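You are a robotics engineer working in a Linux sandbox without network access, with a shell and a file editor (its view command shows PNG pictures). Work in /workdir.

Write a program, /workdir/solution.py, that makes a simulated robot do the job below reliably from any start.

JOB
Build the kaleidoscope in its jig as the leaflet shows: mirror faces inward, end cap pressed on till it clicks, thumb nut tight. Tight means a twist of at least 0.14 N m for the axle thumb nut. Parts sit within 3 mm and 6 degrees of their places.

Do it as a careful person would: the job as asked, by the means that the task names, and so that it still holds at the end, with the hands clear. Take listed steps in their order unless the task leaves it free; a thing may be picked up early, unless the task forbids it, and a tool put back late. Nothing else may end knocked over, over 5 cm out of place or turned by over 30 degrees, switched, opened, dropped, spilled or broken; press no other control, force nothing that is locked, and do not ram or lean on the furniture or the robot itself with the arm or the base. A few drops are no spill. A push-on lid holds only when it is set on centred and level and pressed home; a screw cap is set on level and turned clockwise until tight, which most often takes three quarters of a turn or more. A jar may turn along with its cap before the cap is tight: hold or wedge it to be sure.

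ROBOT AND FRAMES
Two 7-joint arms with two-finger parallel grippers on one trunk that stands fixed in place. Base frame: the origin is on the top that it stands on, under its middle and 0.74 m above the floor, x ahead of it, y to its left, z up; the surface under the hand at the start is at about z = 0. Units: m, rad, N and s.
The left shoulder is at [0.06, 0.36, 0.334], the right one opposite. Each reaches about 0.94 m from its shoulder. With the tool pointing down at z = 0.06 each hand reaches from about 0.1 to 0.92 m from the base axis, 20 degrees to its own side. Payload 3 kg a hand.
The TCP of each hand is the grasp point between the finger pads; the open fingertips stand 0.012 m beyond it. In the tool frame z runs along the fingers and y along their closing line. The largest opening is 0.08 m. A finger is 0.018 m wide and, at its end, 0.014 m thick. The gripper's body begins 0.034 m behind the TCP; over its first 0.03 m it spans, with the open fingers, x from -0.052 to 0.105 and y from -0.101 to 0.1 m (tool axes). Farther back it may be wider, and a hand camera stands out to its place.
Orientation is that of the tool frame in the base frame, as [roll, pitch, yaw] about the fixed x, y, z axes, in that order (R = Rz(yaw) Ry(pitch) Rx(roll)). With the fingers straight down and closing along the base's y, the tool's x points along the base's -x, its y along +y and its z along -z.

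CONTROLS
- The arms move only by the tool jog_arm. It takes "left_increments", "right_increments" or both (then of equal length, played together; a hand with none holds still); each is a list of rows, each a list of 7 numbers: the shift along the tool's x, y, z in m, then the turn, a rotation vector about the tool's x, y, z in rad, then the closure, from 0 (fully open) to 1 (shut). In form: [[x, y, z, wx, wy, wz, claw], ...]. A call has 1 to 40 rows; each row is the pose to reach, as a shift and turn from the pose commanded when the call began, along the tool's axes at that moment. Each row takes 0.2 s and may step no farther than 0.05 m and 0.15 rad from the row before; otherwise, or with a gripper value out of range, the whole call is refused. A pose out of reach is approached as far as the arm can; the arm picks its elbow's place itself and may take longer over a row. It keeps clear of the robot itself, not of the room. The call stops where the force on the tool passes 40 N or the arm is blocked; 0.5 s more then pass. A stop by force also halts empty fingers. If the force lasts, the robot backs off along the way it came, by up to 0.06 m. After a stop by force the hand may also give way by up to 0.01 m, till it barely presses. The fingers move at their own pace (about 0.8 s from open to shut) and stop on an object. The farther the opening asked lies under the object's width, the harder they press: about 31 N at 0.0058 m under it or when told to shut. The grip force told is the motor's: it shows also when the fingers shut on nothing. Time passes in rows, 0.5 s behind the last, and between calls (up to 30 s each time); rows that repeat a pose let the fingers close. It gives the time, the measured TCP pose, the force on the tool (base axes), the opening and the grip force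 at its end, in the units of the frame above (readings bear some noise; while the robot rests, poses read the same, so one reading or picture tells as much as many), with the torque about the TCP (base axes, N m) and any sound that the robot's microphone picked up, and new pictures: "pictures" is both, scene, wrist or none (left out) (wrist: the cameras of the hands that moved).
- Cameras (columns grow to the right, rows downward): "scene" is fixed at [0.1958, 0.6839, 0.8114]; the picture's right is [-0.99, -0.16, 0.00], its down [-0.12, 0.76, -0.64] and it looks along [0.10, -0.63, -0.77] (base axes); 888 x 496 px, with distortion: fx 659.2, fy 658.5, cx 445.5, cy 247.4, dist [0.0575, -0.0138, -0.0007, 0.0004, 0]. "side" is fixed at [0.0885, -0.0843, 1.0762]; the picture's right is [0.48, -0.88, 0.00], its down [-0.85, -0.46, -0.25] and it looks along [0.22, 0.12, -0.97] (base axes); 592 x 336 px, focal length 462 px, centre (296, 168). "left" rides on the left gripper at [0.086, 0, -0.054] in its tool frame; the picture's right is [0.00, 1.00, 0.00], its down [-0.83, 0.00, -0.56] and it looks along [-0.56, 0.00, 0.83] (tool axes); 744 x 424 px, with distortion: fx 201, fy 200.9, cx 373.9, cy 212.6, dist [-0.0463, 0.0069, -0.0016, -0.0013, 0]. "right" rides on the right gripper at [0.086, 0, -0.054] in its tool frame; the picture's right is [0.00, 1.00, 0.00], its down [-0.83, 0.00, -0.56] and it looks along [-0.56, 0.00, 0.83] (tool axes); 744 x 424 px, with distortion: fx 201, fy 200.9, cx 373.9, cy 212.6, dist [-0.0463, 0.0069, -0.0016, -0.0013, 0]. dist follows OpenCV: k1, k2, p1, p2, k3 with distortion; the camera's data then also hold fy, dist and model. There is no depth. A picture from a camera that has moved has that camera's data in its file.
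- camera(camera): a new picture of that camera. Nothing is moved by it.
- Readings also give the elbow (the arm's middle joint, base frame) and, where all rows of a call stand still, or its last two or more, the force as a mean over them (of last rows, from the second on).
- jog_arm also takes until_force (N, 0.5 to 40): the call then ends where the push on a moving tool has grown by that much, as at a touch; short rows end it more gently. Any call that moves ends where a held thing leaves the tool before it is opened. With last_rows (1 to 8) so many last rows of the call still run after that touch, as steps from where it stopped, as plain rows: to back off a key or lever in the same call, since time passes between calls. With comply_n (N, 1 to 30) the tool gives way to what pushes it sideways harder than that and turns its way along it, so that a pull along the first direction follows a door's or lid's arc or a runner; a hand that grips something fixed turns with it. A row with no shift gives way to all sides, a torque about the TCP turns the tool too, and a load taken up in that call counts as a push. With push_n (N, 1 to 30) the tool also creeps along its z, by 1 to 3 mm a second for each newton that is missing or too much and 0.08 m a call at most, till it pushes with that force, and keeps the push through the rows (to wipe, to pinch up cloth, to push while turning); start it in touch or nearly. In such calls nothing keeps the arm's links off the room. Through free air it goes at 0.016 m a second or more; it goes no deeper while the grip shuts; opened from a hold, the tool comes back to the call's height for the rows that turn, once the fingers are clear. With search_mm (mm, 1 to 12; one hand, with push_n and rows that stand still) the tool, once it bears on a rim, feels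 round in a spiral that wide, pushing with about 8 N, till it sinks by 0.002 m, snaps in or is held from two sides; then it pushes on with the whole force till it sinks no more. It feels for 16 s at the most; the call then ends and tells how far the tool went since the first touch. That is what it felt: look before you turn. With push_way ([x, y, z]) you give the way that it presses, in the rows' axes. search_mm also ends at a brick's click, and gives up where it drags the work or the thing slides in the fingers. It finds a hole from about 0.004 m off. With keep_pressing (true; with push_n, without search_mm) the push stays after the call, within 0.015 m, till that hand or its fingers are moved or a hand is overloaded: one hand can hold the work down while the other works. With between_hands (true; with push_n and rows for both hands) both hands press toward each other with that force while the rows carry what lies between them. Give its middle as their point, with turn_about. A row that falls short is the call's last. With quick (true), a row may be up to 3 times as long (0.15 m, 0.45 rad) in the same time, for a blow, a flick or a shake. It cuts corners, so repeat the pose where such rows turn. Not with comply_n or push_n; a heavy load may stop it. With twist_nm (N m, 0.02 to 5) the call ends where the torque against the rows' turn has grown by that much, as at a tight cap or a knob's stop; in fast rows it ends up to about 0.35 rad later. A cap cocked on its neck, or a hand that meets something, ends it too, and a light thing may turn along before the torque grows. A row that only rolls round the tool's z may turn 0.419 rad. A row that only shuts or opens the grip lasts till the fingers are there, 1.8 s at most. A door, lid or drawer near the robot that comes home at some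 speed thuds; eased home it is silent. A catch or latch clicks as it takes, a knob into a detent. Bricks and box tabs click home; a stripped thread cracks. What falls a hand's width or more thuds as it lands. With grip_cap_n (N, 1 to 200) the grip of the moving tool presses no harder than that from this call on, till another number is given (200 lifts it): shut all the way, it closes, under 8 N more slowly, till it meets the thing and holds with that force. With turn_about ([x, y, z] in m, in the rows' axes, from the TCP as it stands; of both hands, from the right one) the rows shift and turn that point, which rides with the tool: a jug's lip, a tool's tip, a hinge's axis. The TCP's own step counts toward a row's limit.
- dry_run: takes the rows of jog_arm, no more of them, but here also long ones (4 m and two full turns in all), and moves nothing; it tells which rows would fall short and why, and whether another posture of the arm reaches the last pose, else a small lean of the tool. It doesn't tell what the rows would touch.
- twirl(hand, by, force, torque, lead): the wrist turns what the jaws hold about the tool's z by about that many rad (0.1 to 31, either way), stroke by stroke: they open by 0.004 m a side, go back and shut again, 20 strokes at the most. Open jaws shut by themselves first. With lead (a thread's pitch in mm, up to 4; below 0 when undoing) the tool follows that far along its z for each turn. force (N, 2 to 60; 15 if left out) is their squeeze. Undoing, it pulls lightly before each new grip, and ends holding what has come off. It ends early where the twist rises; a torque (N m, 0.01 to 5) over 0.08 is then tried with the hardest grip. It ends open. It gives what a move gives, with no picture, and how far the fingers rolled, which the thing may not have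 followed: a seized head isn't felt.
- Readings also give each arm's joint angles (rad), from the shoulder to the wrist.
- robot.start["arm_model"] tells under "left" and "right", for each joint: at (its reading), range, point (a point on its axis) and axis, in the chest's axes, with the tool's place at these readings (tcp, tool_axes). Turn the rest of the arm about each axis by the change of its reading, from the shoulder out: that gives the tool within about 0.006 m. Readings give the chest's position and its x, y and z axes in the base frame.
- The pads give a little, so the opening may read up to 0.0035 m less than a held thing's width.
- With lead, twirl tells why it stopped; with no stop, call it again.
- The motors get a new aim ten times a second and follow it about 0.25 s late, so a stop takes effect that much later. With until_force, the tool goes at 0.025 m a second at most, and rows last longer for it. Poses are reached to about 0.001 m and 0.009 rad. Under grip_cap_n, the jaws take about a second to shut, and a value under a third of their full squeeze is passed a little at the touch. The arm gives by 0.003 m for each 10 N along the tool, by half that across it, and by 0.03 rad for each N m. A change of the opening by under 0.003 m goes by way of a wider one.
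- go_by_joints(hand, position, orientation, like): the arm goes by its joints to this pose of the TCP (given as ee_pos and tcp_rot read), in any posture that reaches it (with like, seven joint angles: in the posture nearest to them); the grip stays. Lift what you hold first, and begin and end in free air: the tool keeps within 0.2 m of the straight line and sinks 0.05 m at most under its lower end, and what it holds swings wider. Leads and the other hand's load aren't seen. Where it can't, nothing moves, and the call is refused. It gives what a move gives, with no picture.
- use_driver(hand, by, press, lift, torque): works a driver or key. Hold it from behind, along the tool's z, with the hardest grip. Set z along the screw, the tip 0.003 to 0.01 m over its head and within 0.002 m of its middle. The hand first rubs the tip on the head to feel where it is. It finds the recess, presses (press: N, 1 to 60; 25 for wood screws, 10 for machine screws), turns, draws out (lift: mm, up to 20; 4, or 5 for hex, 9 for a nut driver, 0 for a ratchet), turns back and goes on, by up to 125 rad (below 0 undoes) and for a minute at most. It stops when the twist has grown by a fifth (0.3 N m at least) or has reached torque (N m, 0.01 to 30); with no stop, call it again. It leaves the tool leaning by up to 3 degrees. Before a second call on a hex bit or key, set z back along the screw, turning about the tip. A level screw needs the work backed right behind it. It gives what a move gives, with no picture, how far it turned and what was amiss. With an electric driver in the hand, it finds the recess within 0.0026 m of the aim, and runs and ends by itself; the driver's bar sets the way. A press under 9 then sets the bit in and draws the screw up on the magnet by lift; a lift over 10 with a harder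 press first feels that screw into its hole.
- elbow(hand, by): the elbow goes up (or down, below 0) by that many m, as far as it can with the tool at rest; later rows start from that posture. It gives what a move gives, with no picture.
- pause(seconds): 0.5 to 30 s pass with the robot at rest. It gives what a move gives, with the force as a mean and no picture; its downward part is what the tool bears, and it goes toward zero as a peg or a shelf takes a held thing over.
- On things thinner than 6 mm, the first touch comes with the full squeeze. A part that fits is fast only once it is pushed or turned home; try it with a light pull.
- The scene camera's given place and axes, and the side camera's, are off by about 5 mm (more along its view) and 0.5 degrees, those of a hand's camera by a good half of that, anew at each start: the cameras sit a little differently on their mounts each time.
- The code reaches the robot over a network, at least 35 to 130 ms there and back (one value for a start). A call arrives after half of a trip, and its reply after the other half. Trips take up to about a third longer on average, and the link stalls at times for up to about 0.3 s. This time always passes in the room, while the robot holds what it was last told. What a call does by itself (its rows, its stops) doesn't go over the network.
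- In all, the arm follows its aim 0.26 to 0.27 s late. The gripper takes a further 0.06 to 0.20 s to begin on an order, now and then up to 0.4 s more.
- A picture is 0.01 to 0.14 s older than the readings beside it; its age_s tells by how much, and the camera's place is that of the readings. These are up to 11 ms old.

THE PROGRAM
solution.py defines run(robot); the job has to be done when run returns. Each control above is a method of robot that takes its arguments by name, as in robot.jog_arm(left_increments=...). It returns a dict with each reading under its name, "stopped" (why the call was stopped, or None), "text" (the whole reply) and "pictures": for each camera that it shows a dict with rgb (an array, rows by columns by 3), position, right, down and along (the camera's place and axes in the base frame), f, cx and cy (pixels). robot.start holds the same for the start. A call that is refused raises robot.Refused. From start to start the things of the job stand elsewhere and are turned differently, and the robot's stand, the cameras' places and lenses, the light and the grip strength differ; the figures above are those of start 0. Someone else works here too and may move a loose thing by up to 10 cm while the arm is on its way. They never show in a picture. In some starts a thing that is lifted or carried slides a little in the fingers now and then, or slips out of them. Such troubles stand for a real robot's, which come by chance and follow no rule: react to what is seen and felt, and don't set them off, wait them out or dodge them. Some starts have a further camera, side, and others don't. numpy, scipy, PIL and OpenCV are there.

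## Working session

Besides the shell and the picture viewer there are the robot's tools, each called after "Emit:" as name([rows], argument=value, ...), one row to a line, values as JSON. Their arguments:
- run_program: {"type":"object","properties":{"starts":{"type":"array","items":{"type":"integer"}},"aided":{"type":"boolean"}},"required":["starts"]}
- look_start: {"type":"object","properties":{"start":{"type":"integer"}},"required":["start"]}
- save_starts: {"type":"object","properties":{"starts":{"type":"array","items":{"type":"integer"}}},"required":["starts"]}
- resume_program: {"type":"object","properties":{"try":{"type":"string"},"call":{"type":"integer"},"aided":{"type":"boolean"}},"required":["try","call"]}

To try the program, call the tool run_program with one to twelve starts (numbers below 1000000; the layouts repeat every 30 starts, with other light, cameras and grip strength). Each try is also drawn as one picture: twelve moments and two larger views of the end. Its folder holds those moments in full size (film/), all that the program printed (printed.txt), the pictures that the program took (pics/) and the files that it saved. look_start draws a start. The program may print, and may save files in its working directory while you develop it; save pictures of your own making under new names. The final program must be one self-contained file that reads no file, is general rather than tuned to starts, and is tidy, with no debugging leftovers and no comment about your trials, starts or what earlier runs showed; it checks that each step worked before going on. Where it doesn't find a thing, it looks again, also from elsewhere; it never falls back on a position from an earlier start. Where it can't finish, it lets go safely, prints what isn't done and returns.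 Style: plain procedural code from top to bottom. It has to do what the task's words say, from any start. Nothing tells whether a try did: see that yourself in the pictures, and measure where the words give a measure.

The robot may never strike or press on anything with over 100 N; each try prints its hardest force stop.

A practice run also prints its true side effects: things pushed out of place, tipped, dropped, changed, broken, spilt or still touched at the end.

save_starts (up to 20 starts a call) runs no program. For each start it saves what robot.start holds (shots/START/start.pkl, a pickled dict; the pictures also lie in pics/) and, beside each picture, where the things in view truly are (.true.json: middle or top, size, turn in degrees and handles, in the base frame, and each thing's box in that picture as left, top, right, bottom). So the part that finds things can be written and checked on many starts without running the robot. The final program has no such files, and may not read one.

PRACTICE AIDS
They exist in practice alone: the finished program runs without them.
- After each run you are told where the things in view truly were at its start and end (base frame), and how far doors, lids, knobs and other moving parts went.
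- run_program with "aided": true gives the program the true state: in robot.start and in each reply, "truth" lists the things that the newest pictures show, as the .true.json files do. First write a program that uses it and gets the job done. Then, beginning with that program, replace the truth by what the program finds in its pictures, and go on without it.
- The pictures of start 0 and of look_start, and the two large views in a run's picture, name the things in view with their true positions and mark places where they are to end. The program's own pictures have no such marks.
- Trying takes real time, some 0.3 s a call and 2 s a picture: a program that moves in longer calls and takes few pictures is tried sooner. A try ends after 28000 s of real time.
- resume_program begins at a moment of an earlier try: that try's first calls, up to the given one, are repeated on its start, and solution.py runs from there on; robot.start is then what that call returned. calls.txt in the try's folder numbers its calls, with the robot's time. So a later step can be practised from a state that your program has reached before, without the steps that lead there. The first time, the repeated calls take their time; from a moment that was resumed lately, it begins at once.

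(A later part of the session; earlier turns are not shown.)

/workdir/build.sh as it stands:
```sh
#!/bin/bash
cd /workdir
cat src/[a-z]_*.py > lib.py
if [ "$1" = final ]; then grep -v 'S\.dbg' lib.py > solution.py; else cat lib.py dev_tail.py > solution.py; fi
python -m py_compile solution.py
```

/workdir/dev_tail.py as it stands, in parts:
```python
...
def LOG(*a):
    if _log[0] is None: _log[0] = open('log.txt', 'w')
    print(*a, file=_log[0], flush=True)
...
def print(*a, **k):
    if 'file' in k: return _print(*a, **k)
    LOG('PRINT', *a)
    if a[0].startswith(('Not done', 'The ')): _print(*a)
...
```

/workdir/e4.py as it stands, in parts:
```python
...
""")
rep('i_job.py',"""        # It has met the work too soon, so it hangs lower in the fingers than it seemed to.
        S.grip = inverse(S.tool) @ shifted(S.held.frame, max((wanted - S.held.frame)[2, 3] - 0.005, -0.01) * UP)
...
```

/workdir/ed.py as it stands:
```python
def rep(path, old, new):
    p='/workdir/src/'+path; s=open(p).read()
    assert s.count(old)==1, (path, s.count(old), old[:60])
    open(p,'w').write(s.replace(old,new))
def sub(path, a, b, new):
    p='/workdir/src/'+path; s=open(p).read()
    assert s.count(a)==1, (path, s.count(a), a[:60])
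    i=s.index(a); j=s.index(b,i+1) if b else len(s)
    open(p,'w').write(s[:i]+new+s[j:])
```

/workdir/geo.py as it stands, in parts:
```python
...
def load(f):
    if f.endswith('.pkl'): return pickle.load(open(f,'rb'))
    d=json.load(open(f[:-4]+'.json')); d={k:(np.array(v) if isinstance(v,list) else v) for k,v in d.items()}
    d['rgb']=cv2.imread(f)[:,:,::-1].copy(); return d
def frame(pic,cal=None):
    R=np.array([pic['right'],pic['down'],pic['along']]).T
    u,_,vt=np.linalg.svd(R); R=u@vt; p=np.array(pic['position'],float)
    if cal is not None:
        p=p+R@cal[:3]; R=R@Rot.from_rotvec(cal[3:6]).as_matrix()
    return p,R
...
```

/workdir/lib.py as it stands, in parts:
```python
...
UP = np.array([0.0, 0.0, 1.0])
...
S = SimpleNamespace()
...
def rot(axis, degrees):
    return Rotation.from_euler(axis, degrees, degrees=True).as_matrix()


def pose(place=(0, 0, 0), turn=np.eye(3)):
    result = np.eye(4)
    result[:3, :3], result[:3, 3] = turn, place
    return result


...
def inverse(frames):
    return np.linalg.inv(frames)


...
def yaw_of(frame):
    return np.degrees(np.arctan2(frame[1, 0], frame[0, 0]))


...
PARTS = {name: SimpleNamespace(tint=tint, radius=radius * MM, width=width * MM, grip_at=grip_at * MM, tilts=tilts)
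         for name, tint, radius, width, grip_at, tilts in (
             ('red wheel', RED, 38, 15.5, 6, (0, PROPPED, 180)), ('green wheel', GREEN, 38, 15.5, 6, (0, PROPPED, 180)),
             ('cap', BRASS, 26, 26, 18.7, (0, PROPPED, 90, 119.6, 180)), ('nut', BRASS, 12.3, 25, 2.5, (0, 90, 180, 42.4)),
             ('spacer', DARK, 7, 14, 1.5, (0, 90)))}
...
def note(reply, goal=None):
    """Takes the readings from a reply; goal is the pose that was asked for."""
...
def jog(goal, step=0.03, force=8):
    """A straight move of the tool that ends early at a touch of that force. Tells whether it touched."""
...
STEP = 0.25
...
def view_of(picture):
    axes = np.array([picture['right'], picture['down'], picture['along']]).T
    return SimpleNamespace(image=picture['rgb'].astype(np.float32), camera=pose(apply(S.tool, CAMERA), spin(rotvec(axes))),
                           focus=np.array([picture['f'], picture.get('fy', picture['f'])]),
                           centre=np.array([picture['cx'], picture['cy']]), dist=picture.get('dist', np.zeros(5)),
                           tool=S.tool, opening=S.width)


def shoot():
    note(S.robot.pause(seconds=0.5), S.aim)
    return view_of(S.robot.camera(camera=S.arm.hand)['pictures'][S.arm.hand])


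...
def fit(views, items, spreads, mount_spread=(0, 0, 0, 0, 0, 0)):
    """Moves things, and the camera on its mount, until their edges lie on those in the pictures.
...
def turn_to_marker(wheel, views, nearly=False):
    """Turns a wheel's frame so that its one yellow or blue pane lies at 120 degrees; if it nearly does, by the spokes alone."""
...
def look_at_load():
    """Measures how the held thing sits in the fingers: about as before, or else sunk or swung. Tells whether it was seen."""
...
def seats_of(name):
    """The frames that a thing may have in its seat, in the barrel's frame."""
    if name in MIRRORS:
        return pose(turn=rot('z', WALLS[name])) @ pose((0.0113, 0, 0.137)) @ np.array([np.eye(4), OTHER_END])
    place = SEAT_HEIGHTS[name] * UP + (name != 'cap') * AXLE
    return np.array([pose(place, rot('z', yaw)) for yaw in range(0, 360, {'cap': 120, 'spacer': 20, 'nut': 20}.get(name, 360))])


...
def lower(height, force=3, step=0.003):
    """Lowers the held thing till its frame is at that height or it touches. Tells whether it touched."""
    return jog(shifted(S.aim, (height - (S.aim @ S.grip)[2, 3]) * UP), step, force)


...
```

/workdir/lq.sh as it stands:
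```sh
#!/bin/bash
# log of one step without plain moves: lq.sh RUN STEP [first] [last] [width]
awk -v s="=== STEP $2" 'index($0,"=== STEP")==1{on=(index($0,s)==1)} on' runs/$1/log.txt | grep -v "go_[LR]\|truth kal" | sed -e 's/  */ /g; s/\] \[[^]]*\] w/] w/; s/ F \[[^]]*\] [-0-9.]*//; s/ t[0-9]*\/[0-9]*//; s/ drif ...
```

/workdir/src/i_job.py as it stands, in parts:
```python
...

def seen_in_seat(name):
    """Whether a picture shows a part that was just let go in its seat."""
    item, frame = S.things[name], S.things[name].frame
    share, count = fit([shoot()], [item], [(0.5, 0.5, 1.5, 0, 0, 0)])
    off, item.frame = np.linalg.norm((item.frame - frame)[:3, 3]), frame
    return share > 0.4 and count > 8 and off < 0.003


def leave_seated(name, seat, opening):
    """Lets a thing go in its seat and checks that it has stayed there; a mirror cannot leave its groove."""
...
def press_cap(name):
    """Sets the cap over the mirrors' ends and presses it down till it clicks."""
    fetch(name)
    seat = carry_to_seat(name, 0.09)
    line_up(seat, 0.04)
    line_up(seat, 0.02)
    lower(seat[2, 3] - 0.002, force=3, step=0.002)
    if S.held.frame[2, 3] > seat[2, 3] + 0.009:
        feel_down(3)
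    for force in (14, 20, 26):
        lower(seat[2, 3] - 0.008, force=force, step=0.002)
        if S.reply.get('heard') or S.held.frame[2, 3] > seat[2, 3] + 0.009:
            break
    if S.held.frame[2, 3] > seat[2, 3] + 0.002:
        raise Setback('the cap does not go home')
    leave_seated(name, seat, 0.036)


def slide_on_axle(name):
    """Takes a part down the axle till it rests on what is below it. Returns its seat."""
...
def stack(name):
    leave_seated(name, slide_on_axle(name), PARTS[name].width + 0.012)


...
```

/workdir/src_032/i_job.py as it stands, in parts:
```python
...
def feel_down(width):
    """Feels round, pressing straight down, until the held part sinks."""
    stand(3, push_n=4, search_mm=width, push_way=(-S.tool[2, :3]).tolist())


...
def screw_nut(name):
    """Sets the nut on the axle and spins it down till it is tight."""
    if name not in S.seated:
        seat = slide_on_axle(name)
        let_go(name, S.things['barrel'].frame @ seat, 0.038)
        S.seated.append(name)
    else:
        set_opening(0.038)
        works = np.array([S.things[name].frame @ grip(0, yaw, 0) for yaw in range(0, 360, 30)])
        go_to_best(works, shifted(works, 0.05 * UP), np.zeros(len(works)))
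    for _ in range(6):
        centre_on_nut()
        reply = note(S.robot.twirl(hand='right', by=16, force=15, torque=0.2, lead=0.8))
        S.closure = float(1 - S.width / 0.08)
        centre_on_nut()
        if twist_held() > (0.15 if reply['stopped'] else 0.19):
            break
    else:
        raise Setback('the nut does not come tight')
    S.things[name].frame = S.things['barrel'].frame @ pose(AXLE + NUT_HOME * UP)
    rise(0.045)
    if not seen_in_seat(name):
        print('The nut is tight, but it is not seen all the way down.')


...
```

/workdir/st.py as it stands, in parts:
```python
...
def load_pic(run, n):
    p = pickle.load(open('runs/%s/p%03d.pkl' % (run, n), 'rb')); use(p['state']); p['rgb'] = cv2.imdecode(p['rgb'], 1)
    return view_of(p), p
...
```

```bash
cd /workdir; cat > g3.py <<'E'
import pickle,glob,sys
run,key=sys.argv[1:3]
last=None
for f in sorted(glob.glob(f'runs/{run}/p[0-9]*.pkl')):
    p=pickle.load(open(f,'rb'))
    for t in p['truth'] or []:
        if key in t['name']:
            s=(t['centre'],t['yaw'],t['tilt'],t['foot_top_z'])
            if s!=last: print(f[-8:-4],*s)
            last=s
E
python g3.py 052_start132 cap; echo; python g3.py 052_start131 "red col"; echo; python g3.py 052_start130 cap;  grep -n "^ *\(159\|160\|161\|162\|163\) " runs/052_start132/log.txt | cut -c1-220; cat runs/052_start132/printed.txt
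```

```text
p001 [0.411, 0.099, 0.024] 65.0 0 [0.012, 0.036]
p023 [0.362, -0.079, 0.223] -94.0 1 [0.21, 0.235]
p024 [0.362, -0.081, 0.174] -91.0 1 [0.161, 0.186]
p025 [0.361, -0.079, 0.134] -98.0 0 [0.122, 0.146]
p040 [0.362, -0.079, 0.134] -97.0 0 [0.122, 0.146]
p047 [0.361, -0.079, 0.134] -97.0 0 [0.122, 0.146]
p052 [0.362, -0.079, 0.134] -97.0 0 [0.122, 0.146]
p057 [0.362, -0.079, 0.134] -98.0 0 [0.122, 0.146]

p001 [0.149, -0.097, 0.017] -63.0 16 [-0.004, 0.039]
p035 [0.342, 0.071, 0.231] -91.0 1 [0.224, 0.239]
p036 [0.342, 0.07, 0.158] -96.0 0 [0.151, 0.165]
p062 [0.342, 0.07, 0.158] -95.0 0 [0.151, 0.165]

p001 [0.213, 0.093, 0.024] -21.0 0 [0.012, 0.036]
p019 [0.311, 0.02, 0.224] -90.0 0 [0.212, 0.237]
p020 [0.313, 0.02, 0.174] -90.0 0 [0.162, 0.186]
p021 [0.312, 0.02, 0.134] -86.0 0 [0.122, 0.146]
224:  159 jogR t243/552 [369.6 -79.2 157.6] [ 0.59 -0.07  0.16  2.71 -0.35  0.46 -1.62] w24.6 F [-1.3, -0.3, 1.1] 0.07 {'until_force': 3}  STOP stopped in row 12 (right hand): touch
225:  160 jogR t244/560 [369.5 -79.2 156.2] [ 0.59 -0.07  0.16  2.71 -0.35  0.45 -1.61] w24.6 F [-0.9, -1.1, 0.5] -0.01 {'until_force': 14}  STOP stopped in row 6 (right hand): touch
226:  161 jogR t246/568 [369.5 -79.  156.2] [ 0.59 -0.07  0.16  2.71 -0.36  0.45 -1.61] w24.6 F [-1.1, -2.0, 0.7] 0.05 {'until_force': 20} {'heard': 'snap'} STOP stopped in row 6 (right hand): touch
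227:  162 jogR t248/571 [369.5 -79.  156.2] [ 0.59 -0.07  0.16  2.71 -0.36  0.45 -1.61] w35.6 F [0.1, 0.7, 0.6] -0.01   
228:  163 jogR t251/573 [369.1 -77.6 200.9] [ 0.62 -0.19  0.16  2.69 -0.25  0.58 -1.7 ] w35.6 F [0.8, 0.3, -1.0] 0.01 {'until_force': 12}  
The kaleidoscope is built.
```

```bash
cd /workdir; cat > g4.py <<'E'
import re,glob,pickle,numpy as np
def w(a): return (a+90+60)%120-60
for f in sorted(glob.glob('runs/0[345]*/log.txt')):
    txt=open(f).read(); run=f.split('/')[1]
    if '=== STEP cap' not in txt or 'truth brass' not in txt: continue
    sec=txt.split('=== STEP cap')[1].split('=== STEP')[0]
    if 'seen_in_seat' not in sec or 'line_up 0.02' not in sec: continue
    sec=sec[sec.rindex('line_up 0.02'):]
    try:
        n0=int(re.search(r'PIC (\d+)',sec)[1]); n1=int(re.search(r'PIC (\d+)',sec[sec.index('seen_in_seat'):])[1])
        P=[pickle.load(open('runs/%s/p%03d.pkl'%(run,n),'rb')) for n in (n0,n1)]
        T=[[t for t in p['truth'] if 'cap' in t['name']][0] for p in P]
    except Exception as e: continue
    B=P[0]['state']['things']['barrel'].frame[:3,3]*1000
    mv=re.findall(r"(jog|go_)[RL] t\S+ \[([^\]]*)\] \[[^\]]*\] w[\d.]+ F \[([^\]]*)\] (\S+) (\{[^}]*\})?([^\n]*)",sec[:sec.index('seen_in_seat')])
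    pos=np.array([m[1].split() for m in mv],float)
    k=[i for i,m in enumerate(mv) if 'STOP' in m[5] or 'push' in m[4]]
    tool=P[0]['state']['tool']
    print(run[:3],run[9:].ljust(3),'held %+d end %+d'%(w(T[0]['yaw']),w(T[1]['yaw'])),'lean %2.0f yaw %4.0f'%(180-np.degrees(np.arccos(tool[2,2])),np.degrees(np.arctan2(-tool[0,1],tool[1,1]))),
      'drift',(pos[k[0]]-pos[k[0]-1]).round(1),'dz',(pos[k,2]-pos[k[-1],2]).round(1),'F',mv[k[0]][2],mv[k[0]][3],'search' if any('push' in m[4] for m in mv) else '')
E
python g4.py
```

```text
Traceback (most recent call last):
  File "/workdir/g4.py", line 20, in <module>
    'drift',(pos[k[0]]-pos[k[0]-1]).round(1),'dz',(pos[k,2]-pos[k[-1],2]).round(1),'F',mv[k[0]][2],mv[k[0]][3],'search' if any('push' in m[4] for m in mv) else '')
                 ~^^^
IndexError: list index out of range
```

```bash
cd /workdir; sed -i 's/    tool=P\[0\]/    if not k: continue\n    tool=P[0]/' g4.py; python g4.py
```

```text
040 33  held +0 end -1 lean 20 yaw -140 drift [  0.1  -0.5 -17.7] dz [2.1 0. ] F 0.7, -0.3, 0.5 -0.02 
040 41  held +0 end -3 lean 10 yaw  160 drift [  0.   -0.7 -19.1] dz [2.3 0. ] F 0.0, -0.1, 1.3 -0.04 
040 45  held +0 end +1 lean 10 yaw  170 drift [ -0.5   0.  -18.5] dz [1.1 0. ] F 0.2, -0.1, 0.2 -0.02 
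040 48  held +0 end -1 lean  9 yaw  150 drift [  0.4   0.2 -17.5] dz [1.4 0. ] F -0.6, 0.4, 0.3 -0.02 
040 56  held -2 end +0 lean 26 yaw   44 drift [ -0.3  -0.3 -18.9] dz [1.3 0. ] F 0.9, 0.6, 0.4 -0.02 
040 60  held +0 end -2 lean 20 yaw   40 drift [  0.5   0.4 -18.4] dz [1.2 0. ] F -0.4, -0.9, -0.1 -0.03 
040 62  held +0 end +0 lean  9 yaw  150 drift [  0.7  -0.5 -18.6] dz [2.4 0. ] F -0.2, 0.2, 1.0 0.0 
040 66  held -1 end -2 lean 10 yaw  160 drift [  0.2  -0.4 -18.9] dz [1.3 0. ] F -0.5, -0.2, 0.3 0.0 
040 69  held +0 end +0 lean 10 yaw  150 drift [ -0.3  -0.1 -18.5] dz [1.5 0. ] F -0.5, 0.0, 0.1 0.0 
040 70  held +0 end -2 lean 11 yaw  160 drift [ -0.1   0.5 -19.2] dz [1.5 0. ] F -1.4, -0.4, -0.1 0.01 
040 72  held +0 end +0 lean 10 yaw  150 drift [  0.2  -0.6 -17.8] dz [1.5 0. ] F 0.7, 0.6, 1.1 0.01 
050 101 held -2 end -1 lean 21 yaw   43 drift [ -0.6   0.7 -17.8] dz [1.1 0. ] F 0.1, 0.7, 0.7 -0.03 
050 106 held +0 end +0 lean 10 yaw -180 drift [ -0.6  -0.4 -19.1] dz [1. 0.] F -0.9, 0.9, 0.3 -0.04 
050 107 held +0 end +0 lean 11 yaw -150 drift [  0.1  -0.6 -19.5] dz [1.2 0. ] F -0.1, 0.5, 0.9 -0.01 
050 110 held +1 end +1 lean 11 yaw -163 drift [  0.   -0.3 -20.4] dz [1.2 0. ] F -1.1, -0.5, 0.6 0.0 
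050 111 held +0 end +0 lean 10 yaw  167 drift [  0.7   0.2 -19.5] dz [1.4 0. ] F -1.3, 1.6, 0.6 0.01 
050 112 held +0 end +1 lean 16 yaw   43 drift [ 0.1 -0.1 -5.6] dz [14.4  1.2  0. ] F 0.8, 0.1, 0.5 -0.03 search
052 121 held -1 end +0 lean 20 yaw  139 drift [ -0.6  -0.1 -17.7] dz [2. 0.] F -0.5, -1.2, 0.7 -0.02 
052 122 held +0 end -2 lean 10 yaw  161 drift [  0.8   0.1 -18.8] dz [1.3 0. ] F -0.5, -0.6, 0.4 0.01 
052 123 held +0 end +3 lean 21 yaw -160 drift [  0.7  -1.  -19.4] dz [1.8 0. ] F -0.4, 0.4, 0.2 -0.01 
052 124 held -1 end +0 lean 11 yaw  149 drift [ -0.1   1.  -18.7] dz [1.2 0. ] F -0.1, -0.5, 0.0 -0.01 
052 125 held +0 end -1 lean 11 yaw  150 drift [ -0.6  -0.1 -18.5] dz [1.2 0. ] F 0.4, 1.0, 0.9 0.02 
052 126 held +0 end +0 lean 11 yaw  150 drift [  0.2   0.  -19. ] dz [1.4 0. ] F -0.6, 0.8, 1.6 0.03 
052 127 held +0 end +1 lean 11 yaw -160 drift [ -1.6  -1.1 -19.7] dz [0.9 0. ] F 0.1, -0.4, 0.2 -0.04 
052 128 held +0 end +0 lean 11 yaw  149 drift [ -0.3   0.1 -19.3] dz [1.9 0. ] F -0.4, 0.1, 0.2 0.0 
052 129 held +0 end +0 lean 11 yaw  150 drift [  0.2  -0.1 -18.9] dz [1.1 0. ] F -0.3, -0.3, 1.3 0.01 
052 130 held +0 end +4 lean 10 yaw -160 drift [ 0.1  0.5 -6.7] dz [14.9  1.4  0. ] F 0.3, 0.3, -0.4 -0.02 search
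052 131 held +0 end -1 lean 10 yaw  149 drift [  0.2   0.4 -18.1] dz [1.5 0. ] F -1.0, -0.8, 0.1 -0.02 
052 132 held -1 end -8 lean 10 yaw  153 drift [  0.    0.9 -18. ] dz [1.4 0.  0. ] F -1.3, -0.3, 1.1 0.07 
```

```bash
cd /workdir; cat > g5.py <<'E'
from st import *
import re,glob
for name,key in (('cap','cap'),('red wheel','red col'),('green wheel','green col')):
  out=[]
  for f in sorted(glob.glob('runs/052*/log.txt')+glob.glob('runs/040*/log.txt')):
    txt=open(f).read(); run=f.split('/')[1]
    m=re.search(r'> seen_in_seat %s\n.*?PIC (\d+)'%name,txt,re.S)
    if not m: continue
    v,p=load_pic(run,int(m[1])); T=[t for t in p['truth'] if key in t['name']]
    if not T or T[0]['centre'][2]<.1: continue
    it=S.things[name]; seat=it.frame
    sh=fit([v],[it],[(1,1,1,0,0,4*(name=='cap'))])[0]
    if name!='cap': turn_to_marker(it,[v],nearly=True)
    out.append('%+.1f/%+d(%.2f)'%(yaw_of(it.frame@inverse(seat)),(T[0]['yaw']+150)%120-60,sh))
  print(name,' '.join(out))
E
python g5.py
```

```text
cap -1.8/-1(0.95) -2.2/-3(0.99) +0.6/+1(0.99) -0.5/-1(0.98) -0.4/+0(0.99) -1.6/-2(0.99) -0.6/+0(0.98) -1.4/-2(0.93) -0.6/+0(0.99) -1.3/-2(0.88) -1.0/+0(0.97) +0.4/+0(0.95) -1.6/-2(0.99) +3.4/+3(0.96) -0.8/+0(0.96) +0.0/-1(0.96) -0.1/+0(0.88) +1.2/+1(1.00) -0.1/+0(0.93) -1.1/+0(0.98) +4.7/+4(0.94) -0.7/-1(0.97) -7.7/-8(0.98)
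red wheel +2.3/+2(0.92) -0.0/+0(0.98) -1.6/-1(0.94) -1.4/-1(0.95) +0.8/+1(0.98) +0.1/+0(0.99) +0.9/+0(0.93) +2.9/+2(0.93) -1.6/-1(0.92) +0.3/+0(0.93) +0.2/+0(0.91) -0.3/+0(0.95) -0.3/+0(0.84) -1.5/-1(0.93) -0.8/-1(0.93) -1.2/-1(0.92) +2.4/+2(0.95) +1.5/+1(0.93) -2.0/-2(0.92) -2.2/-2(0.94) +0.5/+0(0.92) -5.3/-6(0.99) +1.1/+0(0.89)
green wheel -0.9/-1(0.91) -0.1/+0(0.94) -1.6/-1(0.97) -1.6/-1(0.93) +1.3/+2(0.91) +1.1/+1(0.91) +0.3/+0(0.86) -0.8/-1(0.93) +1.4/+1(0.90) -0.8/-1(0.91) -0.5/+0(0.92) -1.1/-1(0.89) +0.8/+0(0.92) +0.4/+0(0.91) +1.7/+1(0.95) -1.1/-1(0.91) -0.9/-1(0.88) -0.5/+0(0.88) +0.6/+0(0.91) -1.3/-1(0.94) -0.1/+0(0.92) +0.5/+0(0.90)
```

```bash
cd /workdir; cat > e_tmp.py <<'E'
from ed import *
rep('i_job.py', "def seen_in_seat(name):", '''def square_up(seat):
    """Turns the held cap or wheel back if it has twisted in the fingers on its way down to the seat."""
    for _ in range(3):
        view, item = shoot(), S.held
        if fit([view], [item], [(1, 1, 0, 0, 0, 4 * (item.kind == 'cap'))])[0] < 0.5:
            item.frame = S.tool @ S.grip
            return
        if 'wheel' in item.kind:
            turn_to_marker(item, [view], nearly=True)
        S.grip = inverse(S.tool) @ item.frame
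        twist, place = yaw_of(seat @ inverse(item.frame)), item.frame[:3, 3]
        S.dbg = LOG('TWIST', twist)
        if abs(twist) < 2:
            return
        jog(pose(place + 0.0007 * UP, rot('z', twist)) @ pose(-place) @ S.aim, force=4)


def seen_in_seat(name):''')
rep('i_job.py', "        feel_down(3)\n", "        feel_down(3)\n    square_up(seat)\n")
rep('i_job.py', "    leave_seated(name, slide_on_axle(name), PARTS[name].width + 0.012)\n", """    seat = slide_on_axle(name)
    if 'wheel' in name:
        square_up(seat)
    leave_seated(name, seat, PARTS[name].width + 0.012)
""")
E
python e_tmp.py; ./build.sh
cat > x_sq.py <<'E'
_cfg = json.load(open('/workdir/dev.json'))
def _run(robot):
    p = pickle.load(open('/workdir/runs/%s/p%03d.pkl' % (_cfg['run'], _cfg['pic']), 'rb'))
    vars(S).update(p['state']); S.robot = robot; name = S.held_name
    look_at = S.held.frame
    view = view_of(dict(p, rgb=cv2.imdecode(p['rgb'], 1)))
    global shoot
    real = shoot; shoot = lambda: view
    look_at_load(); shoot = real
    note(robot.start)
    seats = S.things['barrel'].frame @ seats_of(name)
    seat = min(seats, key=lambda s: abs(yaw_of(s @ inverse(S.held.frame))))
    square_up(seat)
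    if name == 'cap':
        for force in (14, 20, 26):
            lower(seat[2, 3] - 0.008, force=force, step=0.002)
            shoot()
            if S.reply.get('heard') or S.held.frame[2, 3] < seat[2, 3] + 0.0007: break
    leave_seated(name, seat, PARTS[name].width + 0.012)
E
echo '{"exp":"x_sq.py","run":"052_start132","pic":24}' > dev.json; sed -n 155,163p runs/052_start132/calls.txt | cut -c1-150
```

```text
155 237.2 s go_by_joints
156 238.2 s pause
157 238.2 s camera
158 239.9 s jog_arm
159 242.8 s jog_arm
160 244.4 s jog_arm
161 246.3 s jog_arm
162 248.0 s jog_arm
163 250.6 s jog_arm
```

Emit:
resume_program(try="052_start132", call=159, aided=true)

```text
start 132: the program ran to its end; ended at 254 s after 12 calls; force stops 0; side effects: none; picture: runs/053_start132/film.png
truly, at the start (base frame, m): mirror strip middle [0.349, 0.05, 0.077], turned -90.0 degrees; mirror strip middle [0.349, 0.115, 0.077], turned -90.0 degrees; mirror strip middle [0.349, 0.18, 0.077], turned -90.0 degrees; red colour wheel middle [0.466, -0.027, 0.019], turned 164.0 degrees; green colour wheel middle [0.264, 0.003, 0.019], turned 68.0 degrees; black spacer middle [0.425, -0.144, 0.017], turned -130.0 degrees; brass end cap middle [0.411, 0.099, 0.024], turned 65.0 degrees; axle thumb nut middle [0.214, -0.154, 0.019], turned 178.0 degrees; kaleidoscope leaflet middle [0.662, 0.023, 0.133], turned -91.0 degrees; kaleidoscope barrel middle [0.367, -0.08, 0.106], turned -90.0 degrees
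truly, at the end (base frame, m): mirror strip middle [0.382, -0.079, 0.076], turned -90.0 degrees; mirror strip middle [0.363, -0.09, 0.076], turned 150.0 degrees; mirror strip middle [0.363, -0.069, 0.076], turned 30.0 degrees; red colour wheel middle [0.466, -0.027, 0.019], turned 164.0 degrees; green colour wheel middle [0.264, 0.003, 0.019], turned 68.0 degrees; black spacer middle [0.425, -0.144, 0.017], turned -130.0 degrees; brass end cap middle [0.361, -0.08, 0.134], turned -91.0 degrees; axle thumb nut middle [0.214, -0.154, 0.019], turned 178.0 degrees; kaleidoscope barrel middle [0.367, -0.08, 0.106], turned -90.0 degrees; kaleidoscope work board middle [0.37, -0.08, 0.021], turned -90.0 degrees; kaleidoscope leaflet middle [0.662, 0.023, 0.133], turned -91.0 degrees
```

```bash
cd /workdir; cut -c1-200 runs/053_start132/log.txt; cat dev.json
```

```text
    fit cap 0.96 156 moved [-0.04 -0.23 -0.38  0.33  0.15 -0.06] at [369.58 -80.2  161.36] 
  2 PIC 1 drift [0. 0. 0.]
      truth brass end cap [0.363, -0.079, 0.136] -98.0 1 [0.123, 0.148]
    fit cap 0.92 128 moved [-0.25  1.46 -0.    0.   -0.   -6.78] at [371.23 -79.88 123.77] 
TWIST 6.767859991776784
  3 jogR t245/458 [369.2 -79.5 158.7] [ 0.6  -0.08  0.15  2.72 -0.34  0.43 -1.74] w24.7 F [0.4, -0.4, 0.0] 0.01 {'until_force': 4}  
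  5 PIC 2 drift [ 0.1 -0.1  0. ]
      truth brass end cap [0.363, -0.08, 0.137] -92.0 1 [0.124, 0.15]
    fit cap 0.86 142 moved [ 0.16 -0.07  0.   -0.   -0.   -0.55] at [370.77 -79.97 124.76] 
TWIST 0.9044419872060354
  6 jogR t248/470 [370.3 -79.6 156.5] [ 0.59 -0.07  0.15  2.71 -0.34  0.43 -1.74] w24.7 F [-1.8, 0.3, -0.3] 0.08 {'until_force': 14} {'heard': 'snap'} STOP stopped in row 6 (right hand): touch
  8 PIC 3 drift [ 0.  -0.1  0. ]
      truth brass end cap [0.364, -0.08, 0.135] -92.0 1 [0.122, 0.147]
  9 jogR t251/481 [370.7 -80.1 156.6] [ 0.59 -0.07  0.15  2.72 -0.34  0.43 -1.74] w38.4 F [-0.5, 0.6, 0.7] 0.01   
  10 jogR t253/485 [369.6 -79.8 202. ] [ 0.63 -0.2   0.14  2.7  -0.23  0.56 -1.83] w38.4 F [0.5, 1.2, -0.9] 0.04 {'until_force': 12}  
> seen_in_seat cap
  12 PIC 4 drift [ 0.1  0.  -0.2]
    fit cap 0.93 108 moved [ 0.06 -0.67  1.18  0.    0.   -0.  ] at [369.49 -79.63 123.18] 
END real 488 cpu 1
{"exp":"x_sq.py","run":"052_start132","pic":24}
```

```bash
cd /workdir; echo '{}' > dev.json; ./lq.sh 052_start129 "spacer" 1 75 150; python g3.py 052_start129 spacer
```

```text
=== STEP spacer after call 195
> pick spacer
 effort spacer grips_for left 6.00
 effort spacer grips_for right 1.85
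> park
 198 jogR [ 365.7 -172.2 1042.7] w25.7 
 204 PIC 34
 fit spacer 0.70 36 moved [ 1. -0.42 0. 0. 0. 0. ] at [ 321.6 -461.15 0. ] 
 207 PIC 35
 fit spacer 0.62 72 moved [-0.54 -0.18 0. 0. 0. 0. ] at [ 321.05 -461.33 0. ] 
 best_pose 0.67 tilt 0
PRINT spacer: the spacer does not lie as it did
> get_clear
 209 jogR [ 321.3 -460. 73.7] w25.7 
> pick spacer
 effort spacer grips_for right 1.70
 effort spacer grips_for left 6.04
 210 jogR [ 321.3 -460. 73.7] w25.7 
 213 PIC 36
 fit spacer 0.69 37 moved [ 0.84 -0.59 0. 0. 0. 0. ] at [ 323.2 -461.95 0. ] 
 216 PIC 37
 fit spacer 0.64 74 moved [ 0.07 -0.6 0. 0. 0. 0. ] at [ 323.27 -462.55 0. ] 
 best_pose 0.68 tilt 90
PRINT spacer: the spacer does not lie as it did
> get_clear
 218 jogR [ 322.5 -460.7 73.5] w25.7 
> pick spacer
 effort spacer grips_for right 8.22
 effort spacer grips_for left 9.31
 219 jogR [ 322.5 -460.7 73.5] w25.7 
 225 PIC 38
 fit spacer 0.75 41 moved [ 0. 0.88 -2.11 -8.85 0. 0. ] at [ 322.91 -471.13 6.85] 
 228 PIC 39
 fit spacer 0.58 84 moved [ 0. -0.15 0.15 -2.17 0. 0. ] at [ 323.05 -470.98 6.85] 
 best_pose 0.65 tilt 0
PRINT spacer: the spacer does not lie as it did
> get_clear
 230 jogR [ 324.9 -466.1 76.7] w25.7 
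> pick spacer
 effort spacer grips_for right 1.83
 effort spacer grips_for left 6.03
 231 jogR [ 324.9 -466.1 76.7] w25.7 
 235 PIC 40
 fit spacer 0.71 37 moved [-2.36 2.41 0. 0. 0. 0. ] at [ 321.26 -459.7 0. ] 
 238 PIC 41
 fit spacer 0.76 74 moved [-1.5 -0.29 0. 0. 0. 0. ] at [ 319.76 -459.98 0. ] 
 best_pose 0.90 tilt 90
PRINT spacer: the spacer does not lie as it did
> get_clear
 240 jogR [ 323.5 -461.6 73.4] w25.7 
> pick spacer
 effort spacer grips_for right 8.35
 effort spacer grips_for left 9.25
 241 jogR [ 323.5 -461.6 73.4] w25.7 
 244 jogR [ 320.4 -460.8 76.1] w28.7 
 246 PIC 42
 fit spacer 0.79 41 moved [ 0. -0.24 -1.05 2.53 0. -0. ] at [ 318.91 -464.74 6.85] 
 249 PIC 43
 fit spacer 0.72 87 moved [ 0. 0.08 0.6 -0.17 0. 0. ] at [ 319.02 -464.15 6.85] 
 best_pose 0.65 tilt 90
 251 jogR [ 320.9 -460.9 44.3] w28.7 u4 
 253 PIC 44
 fit spacer 0.81 46 moved [ 0. 0.32 -0.26 0.77 0. -0. ] at [ 318.64 -464.31 6.85] 
 254 jogR [ 320.1 -461. 16.4] w28.7 u4 
 255 jogR [ 320.1 -461. 16.4] w14.4 
 256 jogR [ 320.5 -461.5 76.1] w14.4 u10 
> put_down
 258 PIC 45
 fit spacer 0.94 30 moved [-0.61 0.09 0. 0. -0. 0. ] at [ 322.1 -455.23 67.16] 
 fit spacer 0.94 30 moved [-0.37 -0.31 -1.02 -0.28 0.02 -0. ] at [ 322.03 -454.13 66.92] 
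 fit spacer 0.92 30 moved [-3.68 -0.38 -1.3 -0. -0.61 0. ] at [ 322.04 -453.84 66.73] 
 fit spacer 0.43 44 moved [ 2.92 1.49 -0.85 -0.72 -1.77 0. ] at [ 323.69 -454.84 56.63] 
 fit spacer 0.97 30 moved [-0.39 -0.4 -1.02 -0.9 0.14 -0. ] at [ 321.94 -454.1 66.94] 
 263 PIC 46
 264 jogR [ 414.4 -273.5 27.7] w12.1 u2 STOP : touch
p001 [0.32, -0.459, 0.006] -17.0 90 [-0.003, 0.016]
p045 [0.32, -0.459, 0.067] -18.0 91 [0.058, 0.076]
p046 [0.411, -0.28, 0.069] 35.0 35 [0.06, 0.077]
p047 [0.411, -0.276, 0.017] 51.0 0 [0.012, 0.022]
p051 [0.393, -0.079, 0.231] 111.0 0 [0.226, 0.236]
p052 [0.393, -0.08, 0.17] 111.0 0 [0.165, 0.175]
p068 [0.392, -0.08, 0.17] 111.0 0 [0.165, 0.175]
```

```bash
cd /workdir; ./build.sh final; cp -r src src_1155; cp solution.py final_1155.py; grep -n "LOG\|dbg" solution.py; wc solution.py
```

```text
 1769 11448 87058 solution.py
```

Emit:
run_program(starts=[133,134,135,136,137,138,139,140,141,142,143,144])

```text
start 133: the program ran to its end; ended at 1025 s after 396 calls; force stops 0; side effects: none; picture: runs/054_start133/film.png
truly, at the start (base frame, m): mirror strip middle [0.349, 0.0, 0.077], turned -90.0 degrees; mirror strip middle [0.349, 0.065, 0.077], turned -90.0 degrees; mirror strip middle [0.349, 0.13, 0.077], turned -90.0 degrees; red colour wheel middle [0.47, -0.451, 0.019], turned 137.0 degrees; green colour wheel middle [0.323, -0.221, 0.019], turned -169.0 degrees; black spacer middle [0.218, -0.396, 0.017], turned 125.0 degrees; brass end cap middle [0.232, -0.089, 0.024], turned -77.0 degrees; axle thumb nut middle [0.294, -0.469, 0.019], turned 34.0 degrees; kaleidoscope barrel middle [0.367, -0.13, 0.106], turned -90.0 degrees; kaleidoscope leaflet middle [0.68, -0.035, 0.133], turned -88.0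 degrees; kaleidoscope work board middle [0.37, -0.13, 0.021], turned -90.0 degrees
truly, at the end (base frame, m): mirror strip middle [0.382, -0.131, 0.076], turned -90.0 degrees; mirror strip middle [0.364, -0.141, 0.076], turned 149.0 degrees; mirror strip middle [0.364, -0.12, 0.076], turned 29.0 degrees; red colour wheel middle [0.393, -0.13, 0.158], turned -77.0 degrees; green colour wheel middle [0.393, -0.13, 0.182], turned -79.0 degrees; black spacer middle [0.393, -0.13, 0.17], turned 167.0 degrees; brass end cap middle [0.374, -0.137, 0.134], turned 30.0 degrees; axle thumb nut middle [0.393, -0.13, 0.197], turned -167.0 degrees
The kaleidoscope is built.

start 134: the program ran to its end; ended at 718 s after 366 calls; force stops 0; side effects: none; picture: runs/054_start134/film.png
truly, at the start (base frame, m): mirror strip middle [0.349, 0.05, 0.077], turned -90.0 degrees; mirror strip middle [0.349, 0.115, 0.077], turned -90.0 degrees; mirror strip middle [0.349, 0.18, 0.077], turned -90.0 degrees; red colour wheel middle [0.231, -0.321, 0.019], turned -131.0 degrees; green colour wheel middle [0.475, -0.076, 0.019], turned 161.0 degrees; black spacer middle [0.26, -0.037, 0.017], turned 145.0 degrees; brass end cap middle [0.427, 0.039, 0.024], turned -127.0 degrees; axle thumb nut middle [0.485, -0.295, 0.019], turned -80.0 degrees; kaleidoscope leaflet middle [0.688, -0.018, 0.133], turned -90.0 degrees; kaleidoscope barrel middle [0.367, -0.08, 0.106], turned -90.0 degrees
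truly, at the end (base frame, m): mirror strip middle [0.382, -0.08, 0.076], turned -90.0 degrees; mirror strip middle [0.363, -0.09, 0.076], turned 150.0 degrees; mirror strip middle [0.364, -0.069, 0.076], turned 30.0 degrees; red colour wheel middle [0.392, -0.08, 0.158], turned -91.0 degrees; green colour wheel middle [0.392, -0.08, 0.182], turned -89.0 degrees; brass end cap middle [0.373, -0.087, 0.134], turned 29.0 degrees; axle thumb nut middle [0.392, -0.08, 0.197], turned -121.0 degrees
nut: the nut does not lie as it did
The kaleidoscope is built.

start 135: the program ran to its end; ended at 1228 s after 593 calls; force stops 0; side effects: none; picture: runs/054_start135/film.png
truly, at the start (base frame, m): mirror strip middle [0.299, 0.0, 0.077], turned -90.0 degrees; mirror strip middle [0.299, 0.065, 0.077], turned -90.0 degrees; mirror strip middle [0.299, 0.13, 0.077], turned -90.0 degrees; red colour wheel middle [0.243, -0.402, 0.019], turned -112.0 degrees; green colour wheel middle [0.199, -0.161, 0.019], turned -13.0 degrees; black spacer middle [0.175, -0.071, 0.017], turned -168.0 degrees; brass end cap middle [0.424, -0.085, 0.024], turned 65.0 degrees; axle thumb nut middle [0.141, -0.435, 0.012], turned -90.0 degrees; kaleidoscope leaflet middle [0.618, -0.055, 0.133], turned -95.0 degrees
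truly, at the end (base frame, m): mirror strip middle [0.332, -0.13, 0.076], turned -90.0 degrees; mirror strip middle [0.313, -0.14, 0.076], turned 149.0 degrees; mirror strip middle [0.314, -0.119, 0.076], turned 29.0 degrees; red colour wheel middle [0.343, -0.13, 0.158], turned -87.0 degrees; green colour wheel middle [0.343, -0.13, 0.182], turned -87.0 degrees; black spacer middle [0.343, -0.13, 0.17], turned -144.0 degrees; brass end cap middle [0.324, -0.123, 0.134], turned 149.0 degrees; axle thumb nut middle [0.343, -0.13, 0.197], turned 131.0 degrees
green wheel: the green wheel does not lie as it did
nut: the nut does not lie as it did
nut: the arm fell short in a straight move
nut: the arm fell short in a straight move
nut: the arm fell short in a straight move
nut: the arm fell short in a straight move
nut: the arm fell short in a straight move
The kaleidoscope is built.

start 136: the program ran to its end; ended at 738 s after 334 calls; force stops 1, the hardest at 40 N; side effects: none; picture: runs/054_start136/film.png
truly, at the start (base frame, m): mirror strip middle [0.299, 0.1, 0.077], turned -90.0 degrees; mirror strip middle [0.299, 0.165, 0.077], turned -90.0 degrees; mirror strip middle [0.299, 0.23, 0.077], turned -90.0 degrees; red colour wheel middle [0.198, -0.252, 0.019], turned -153.0 degrees; green colour wheel middle [0.395, -0.319, 0.019], turned -134.0 degrees; black spacer middle [0.458, -0.071, 0.017], turned 105.0 degrees; brass end cap middle [0.412, 0.067, 0.024], turned 58.0 degrees; axle thumb nut middle [0.278, -0.322, 0.019], turned 64.0 degrees; kaleidoscope leaflet middle [0.609, -0.036, 0.133], turned -92.0 degrees
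truly, at the end (base frame, m): mirror strip middle [0.332, -0.03, 0.076], turned -90.0 degrees; mirror strip middle [0.313, -0.04, 0.076], turned 149.0 degrees; mirror strip middle [0.314, -0.02, 0.076], turned 30.0 degrees; red colour wheel middle [0.343, -0.031, 0.158], turned -87.0 degrees; green colour wheel middle [0.343, -0.03, 0.182], turned -89.0 degrees; brass end cap middle [0.324, -0.023, 0.134], turned 148.0 degrees; axle thumb nut middle [0.343, -0.03, 0.197], turned 145.0 degrees
green wheel: the green wheel does not lie as it did
The kaleidoscope is built.

start 137: the program ran to its end; ended at 657 s after 318 calls; force stops 0; side effects: none; picture: runs/054_start137/film.png
truly, at the start (base frame, m): mirror strip middle [0.349, 0.05, 0.077], turned -90.0 degrees; mirror strip middle [0.349, 0.115, 0.077], turned -90.0 degrees; mirror strip middle [0.349, 0.18, 0.077], turned -90.0 degrees; red colour wheel middle [0.445, -0.359, 0.019], turned 178.0 degrees; green colour wheel middle [0.238, -0.008, 0.019], turned -169.0 degrees; black spacer middle [0.342, -0.161, 0.017], turned 121.0 degrees; brass end cap middle [0.279, -0.262, 0.024], turned 93.0 degrees; axle thumb nut middle [0.217, -0.195, 0.019], turned 57.0 degrees; kaleidoscope leaflet middle [0.673, -0.089, 0.133], turned -86.0 degrees; kaleidoscope barrel middle [0.367, -0.08, 0.106], turned -90.0 degrees
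truly, at the end (base frame, m): mirror strip middle [0.382, -0.08, 0.076], turned -91.0 degrees; mirror strip middle [0.364, -0.091, 0.076], turned 149.0 degrees; mirror strip middle [0.364, -0.07, 0.076], turned 29.0 degrees; red colour wheel middle [0.393, -0.081, 0.158], turned -91.0 degrees; green colour wheel middle [0.393, -0.08, 0.182], turned -90.0 degrees; black spacer middle [0.393, -0.08, 0.17], turned 100.0 degrees; brass end cap middle [0.374, -0.073, 0.134], turned 150.0 degrees; axle thumb nut middle [0.393, -0.08, 0.197], turned 102.0 degrees
The kaleidoscope is built.

start 138: the program ran to its end; ended at 873 s after 420 calls; force stops 0; side effects: none; picture: runs/054_start138/film.png
truly, at the start (base frame, m): mirror strip middle [0.349, 0.05, 0.077], turned -90.0 degrees; mirror strip middle [0.349, 0.115, 0.077], turned -90.0 degrees; mirror strip middle [0.349, 0.18, 0.077], turned -90.0 degrees; red colour wheel middle [0.212, -0.106, 0.019], turned -117.0 degrees; green colour wheel middle [0.213, -0.334, 0.019], turned -121.0 degrees; black spacer middle [0.459, -0.22, 0.017], turned -97.0 degrees; brass end cap middle [0.252, 0.054, 0.024], turned -94.0 degrees; axle thumb nut middle [0.473, -0.097, 0.019], turned 166.0 degrees; kaleidoscope leaflet middle [0.669, -0.119, 0.133], turned -92.0 degrees; kaleidoscope barrel middle [0.367, -0.08, 0.106], turned -90.0 degrees; kaleidoscope work board middle [0.37, -0.08, 0.021], turned -90.0 degrees
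truly, at the end (base frame, m): mirror strip middle [0.382, -0.081, 0.076], turned -91.0 degrees; mirror strip middle [0.363, -0.09, 0.076], turned 149.0 degrees; mirror strip middle [0.364, -0.069, 0.076], turned 29.0 degrees; red colour wheel middle [0.393, -0.081, 0.158], turned -89.0 degrees; green colour wheel middle [0.393, -0.081, 0.182], turned -90.0 degrees; brass end cap middle [0.374, -0.087, 0.134], turned 29.0 degrees; axle thumb nut middle [0.393, -0.08, 0.197], turned -96.0 degrees
nut: the part has slipped out of the fingers
nut: the part has slipped out of the fingers
The kaleidoscope is built.

start 139: the program ran to its end; ended at 688 s after 338 calls; force stops 0; side effects: none; picture: runs/054_start139/film.png
truly, at the start (base frame, m): mirror strip middle [0.349, 0.15, 0.077], turned -90.0 degrees; mirror strip middle [0.349, 0.215, 0.077], turned -90.0 degrees; mirror strip middle [0.349, 0.28, 0.077], turned -90.0 degrees; red colour wheel middle [0.326, -0.225, 0.019], turned -49.0 degrees; green colour wheel middle [0.46, -0.289, 0.019], turned 171.0 degrees; black spacer middle [0.51, -0.159, 0.017], turned -67.0 degrees; brass end cap middle [0.222, -0.316, 0.024], turned -112.0 degrees; axle thumb nut middle [0.491, -0.021, 0.019], turned -74.0 degrees; kaleidoscope barrel middle [0.367, 0.02, 0.106], turned -90.0 degrees; kaleidoscope leaflet middle [0.665, -0.02, 0.133], turned -89.0 degrees
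truly, at the end (base frame, m): mirror strip middle [0.382, 0.019, 0.076], turned -91.0 degrees; mirror strip middle [0.364, 0.01, 0.076], turned 149.0 degrees; mirror strip middle [0.364, 0.031, 0.076], turned 29.0 degrees; red colour wheel middle [0.393, 0.02, 0.158], turned -90.0 degrees; green colour wheel middle [0.393, 0.02, 0.182], turned -91.0 degrees; brass end cap middle [0.374, 0.013, 0.134], turned 28.0 degrees; axle thumb nut middle [0.393, 0.02, 0.197], turned -36.0 degrees
nut: the nut does not lie as it did
The kaleidoscope is built.

start 140: the program ran to its end; ended at 813 s after 397 calls; force stops 0; side effects: none; picture: runs/054_start140/film.png
truly, at the start (base frame, m): mirror strip middle [0.299, 0.0, 0.077], turned -90.0 degrees; mirror strip middle [0.299, 0.065, 0.077], turned -90.0 degrees; mirror strip middle [0.299, 0.13, 0.077], turned -90.0 degrees; red colour wheel middle [0.236, -0.281, 0.019], turned 100.0 degrees; green colour wheel middle [0.407, -0.263, 0.019], turned 92.0 degrees; black spacer middle [0.339, -0.477, 0.017], turned -82.0 degrees; brass end cap middle [0.262, -0.488, 0.024], turned -73.0 degrees; axle thumb nut middle [0.451, -0.182, 0.019], turned 23.0 degrees; kaleidoscope leaflet middle [0.618, -0.125, 0.133], turned -92.0 degrees; kaleidoscope barrel middle [0.317, -0.13, 0.106], turned -90.0 degrees; kaleidoscope work board middle [0.32, -0.13, 0.021], turned -90.0 degrees
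truly, at the end (base frame, m): mirror strip middle [0.332, -0.13, 0.076], turned -91.0 degrees; mirror strip middle [0.314, -0.14, 0.076], turned 149.0 degrees; mirror strip middle [0.314, -0.119, 0.076], turned 29.0 degrees; red colour wheel middle [0.343, -0.13, 0.158], turned -86.0 degrees; green colour wheel middle [0.343, -0.13, 0.182], turned -89.0 degrees; black spacer middle [0.343, -0.13, 0.17], turned 119.0 degrees; brass end cap middle [0.324, -0.123, 0.134], turned 150.0 degrees; axle thumb nut middle [0.343, -0.13, 0.197], turned 62.0 degrees
The kaleidoscope is built.

start 141: the program ran to its end; ended at 774 s after 392 calls; force stops 0; side effects: none; picture: runs/054_start141/film.png
truly, at the start (base frame, m): mirror strip middle [0.349, 0.0, 0.077], turned -90.0 degrees; mirror strip middle [0.349, 0.065, 0.077], turned -90.0 degrees; mirror strip middle [0.349, 0.13, 0.077], turned -90.0 degrees; red colour wheel middle [0.478, -0.33, 0.019], turned -144.0 degrees; green colour wheel middle [0.462, 0.004, 0.019], turned 10.0 degrees; black spacer middle [0.223, -0.212, 0.017], turned -42.0 degrees; brass end cap middle [0.269, 0.025, 0.024], turned 75.0 degrees; axle thumb nut middle [0.443, -0.148, 0.019], turned -44.0 degrees; kaleidoscope leaflet middle [0.664, -0.118, 0.133], turned -89.0 degrees; kaleidoscope barrel middle [0.367, -0.13, 0.106], turned -90.0 degrees; kaleidoscope work board middle [0.37, -0.13, 0.021], turned -90.0 degrees
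truly, at the end (base frame, m): mirror strip middle [0.382, -0.131, 0.076], turned -91.0 degrees; mirror strip middle [0.364, -0.14, 0.076], turned 149.0 degrees; mirror strip middle [0.364, -0.12, 0.076], turned 29.0 degrees; red colour wheel middle [0.393, -0.131, 0.158], turned -89.0 degrees; green colour wheel middle [0.393, -0.13, 0.182], turned -90.0 degrees; brass end cap middle [0.362, -0.13, 0.134], turned -91.0 degrees; axle thumb nut middle [0.393, -0.13, 0.197], turned 50.0 degrees
The kaleidoscope is built.

start 142: the program ran to its end; ended at 682 s after 333 calls; force stops 0; side effects: none; picture: runs/054_start142/film.png
truly, at the start (base frame, m): mirror strip middle [0.299, 0.1, 0.077], turned -90.0 degrees; mirror strip middle [0.299, 0.165, 0.077], turned -90.0 degrees; mirror strip middle [0.299, 0.23, 0.077], turned -90.0 degrees; red colour wheel middle [0.221, -0.059, 0.019], turned -165.0 degrees; green colour wheel middle [0.406, -0.137, 0.019], turned 137.0 degrees; black spacer middle [0.208, 0.053, 0.017], turned 151.0 degrees; brass end cap middle [0.198, 0.169, 0.024], turned -70.0 degrees; axle thumb nut middle [0.156, -0.147, 0.019], turned 3.0 degrees; kaleidoscope leaflet middle [0.621, -0.052, 0.133], turned -92.0 degrees; kaleidoscope barrel middle [0.317, -0.03, 0.106], turned -90.0 degrees; kaleidoscope work board middle [0.32, -0.03, 0.021], turned -90.0 degrees
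truly, at the end (base frame, m): mirror strip middle [0.332, -0.03, 0.076], turned -91.0 degrees; mirror strip middle [0.313, -0.04, 0.076], turned 150.0 degrees; mirror strip middle [0.314, -0.019, 0.076], turned 29.0 degrees; red colour wheel middle [0.342, -0.03, 0.158], turned -90.0 degrees; green colour wheel middle [0.342, -0.03, 0.182], turned -91.0 degrees; brass end cap middle [0.324, -0.023, 0.134], turned 149.0 degrees; axle thumb nut middle [0.343, -0.03, 0.197], turned 90.0 degrees
The kaleidoscope is built.

start 143: the program ran to its end; ended at 687 s after 356 calls; force stops 0; side effects: none; picture: runs/054_start143/film.png
truly, at the start (base frame, m): mirror strip middle [0.299, 0.15, 0.077], turned -90.0 degrees; mirror strip middle [0.299, 0.215, 0.077], turned -90.0 degrees; mirror strip middle [0.299, 0.28, 0.077], turned -90.0 degrees; red colour wheel middle [0.288, -0.278, 0.019], turned -105.0 degrees; green colour wheel middle [0.361, -0.085, 0.019], turned 69.0 degrees; black spacer middle [0.242, -0.041, 0.017], turned -44.0 degrees; brass end cap middle [0.217, 0.055, 0.024], turned -62.0 degrees; axle thumb nut middle [0.202, -0.167, 0.019], turned 171.0 degrees; kaleidoscope leaflet middle [0.622, 0.095, 0.133], turned -95.0 degrees; kaleidoscope barrel middle [0.317, 0.02, 0.106], turned -90.0 degrees
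truly, at the end (base frame, m): mirror strip middle [0.332, 0.02, 0.076], turned -91.0 degrees; mirror strip middle [0.314, 0.01, 0.076], turned 149.0 degrees; mirror strip middle [0.314, 0.031, 0.076], turned 29.0 degrees; red colour wheel middle [0.343, 0.02, 0.158], turned -91.0 degrees; green colour wheel middle [0.343, 0.02, 0.182], turned -91.0 degrees; brass end cap middle [0.312, 0.02, 0.134], turned -91.0 degrees; axle thumb nut middle [0.343, 0.02, 0.197], turned -150.0 degrees
mirror 2: the mirror sticks in its groove
red wheel: the red wheel does not lie as it did
The kaleidoscope is built.

start 144: the program ran to its end; ended at 763 s after 377 calls; force stops 0; side effects: none; picture: runs/054_start144/film.png
truly, at the start (base frame, m): mirror strip middle [0.299, 0.1, 0.077], turned -90.0 degrees; mirror strip middle [0.299, 0.165, 0.077], turned -90.0 degrees; mirror strip middle [0.299, 0.23, 0.077], turned -90.0 degrees; red colour wheel middle [0.437, -0.235, 0.019], turned -106.0 degrees; green colour wheel middle [0.422, 0.031, 0.019], turned 66.0 degrees; black spacer middle [0.175, -0.284, 0.017], turned 123.0 degrees; brass end cap middle [0.228, -0.074, 0.024], turned 107.0 degrees; axle thumb nut middle [0.407, -0.092, 0.019], turned 47.0 degrees; kaleidoscope leaflet middle [0.635, -0.017, 0.133], turned -91.0 degrees; kaleidoscope barrel middle [0.317, -0.03, 0.106], turned -90.0 degrees; kaleidoscope work board middle [0.32, -0.03, 0.021], turned -90.0 degrees
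truly, at the end (base frame, m): mirror strip middle [0.332, -0.03, 0.076], turned -91.0 degrees; mirror strip middle [0.313, -0.04, 0.076], turned 149.0 degrees; mirror strip middle [0.314, -0.02, 0.076], turned 30.0 degrees; red colour wheel middle [0.343, -0.03, 0.158], turned -91.0 degrees; green colour wheel middle [0.343, -0.03, 0.182], turned -91.0 degrees; black spacer middle [0.343, -0.03, 0.17], turned 158.0 degrees; brass end cap middle [0.324, -0.023, 0.134], turned 147.0 degrees; axle thumb nut middle [0.343, -0.03, 0.197], turned -9.0 degrees
The kaleidoscope is built.
```

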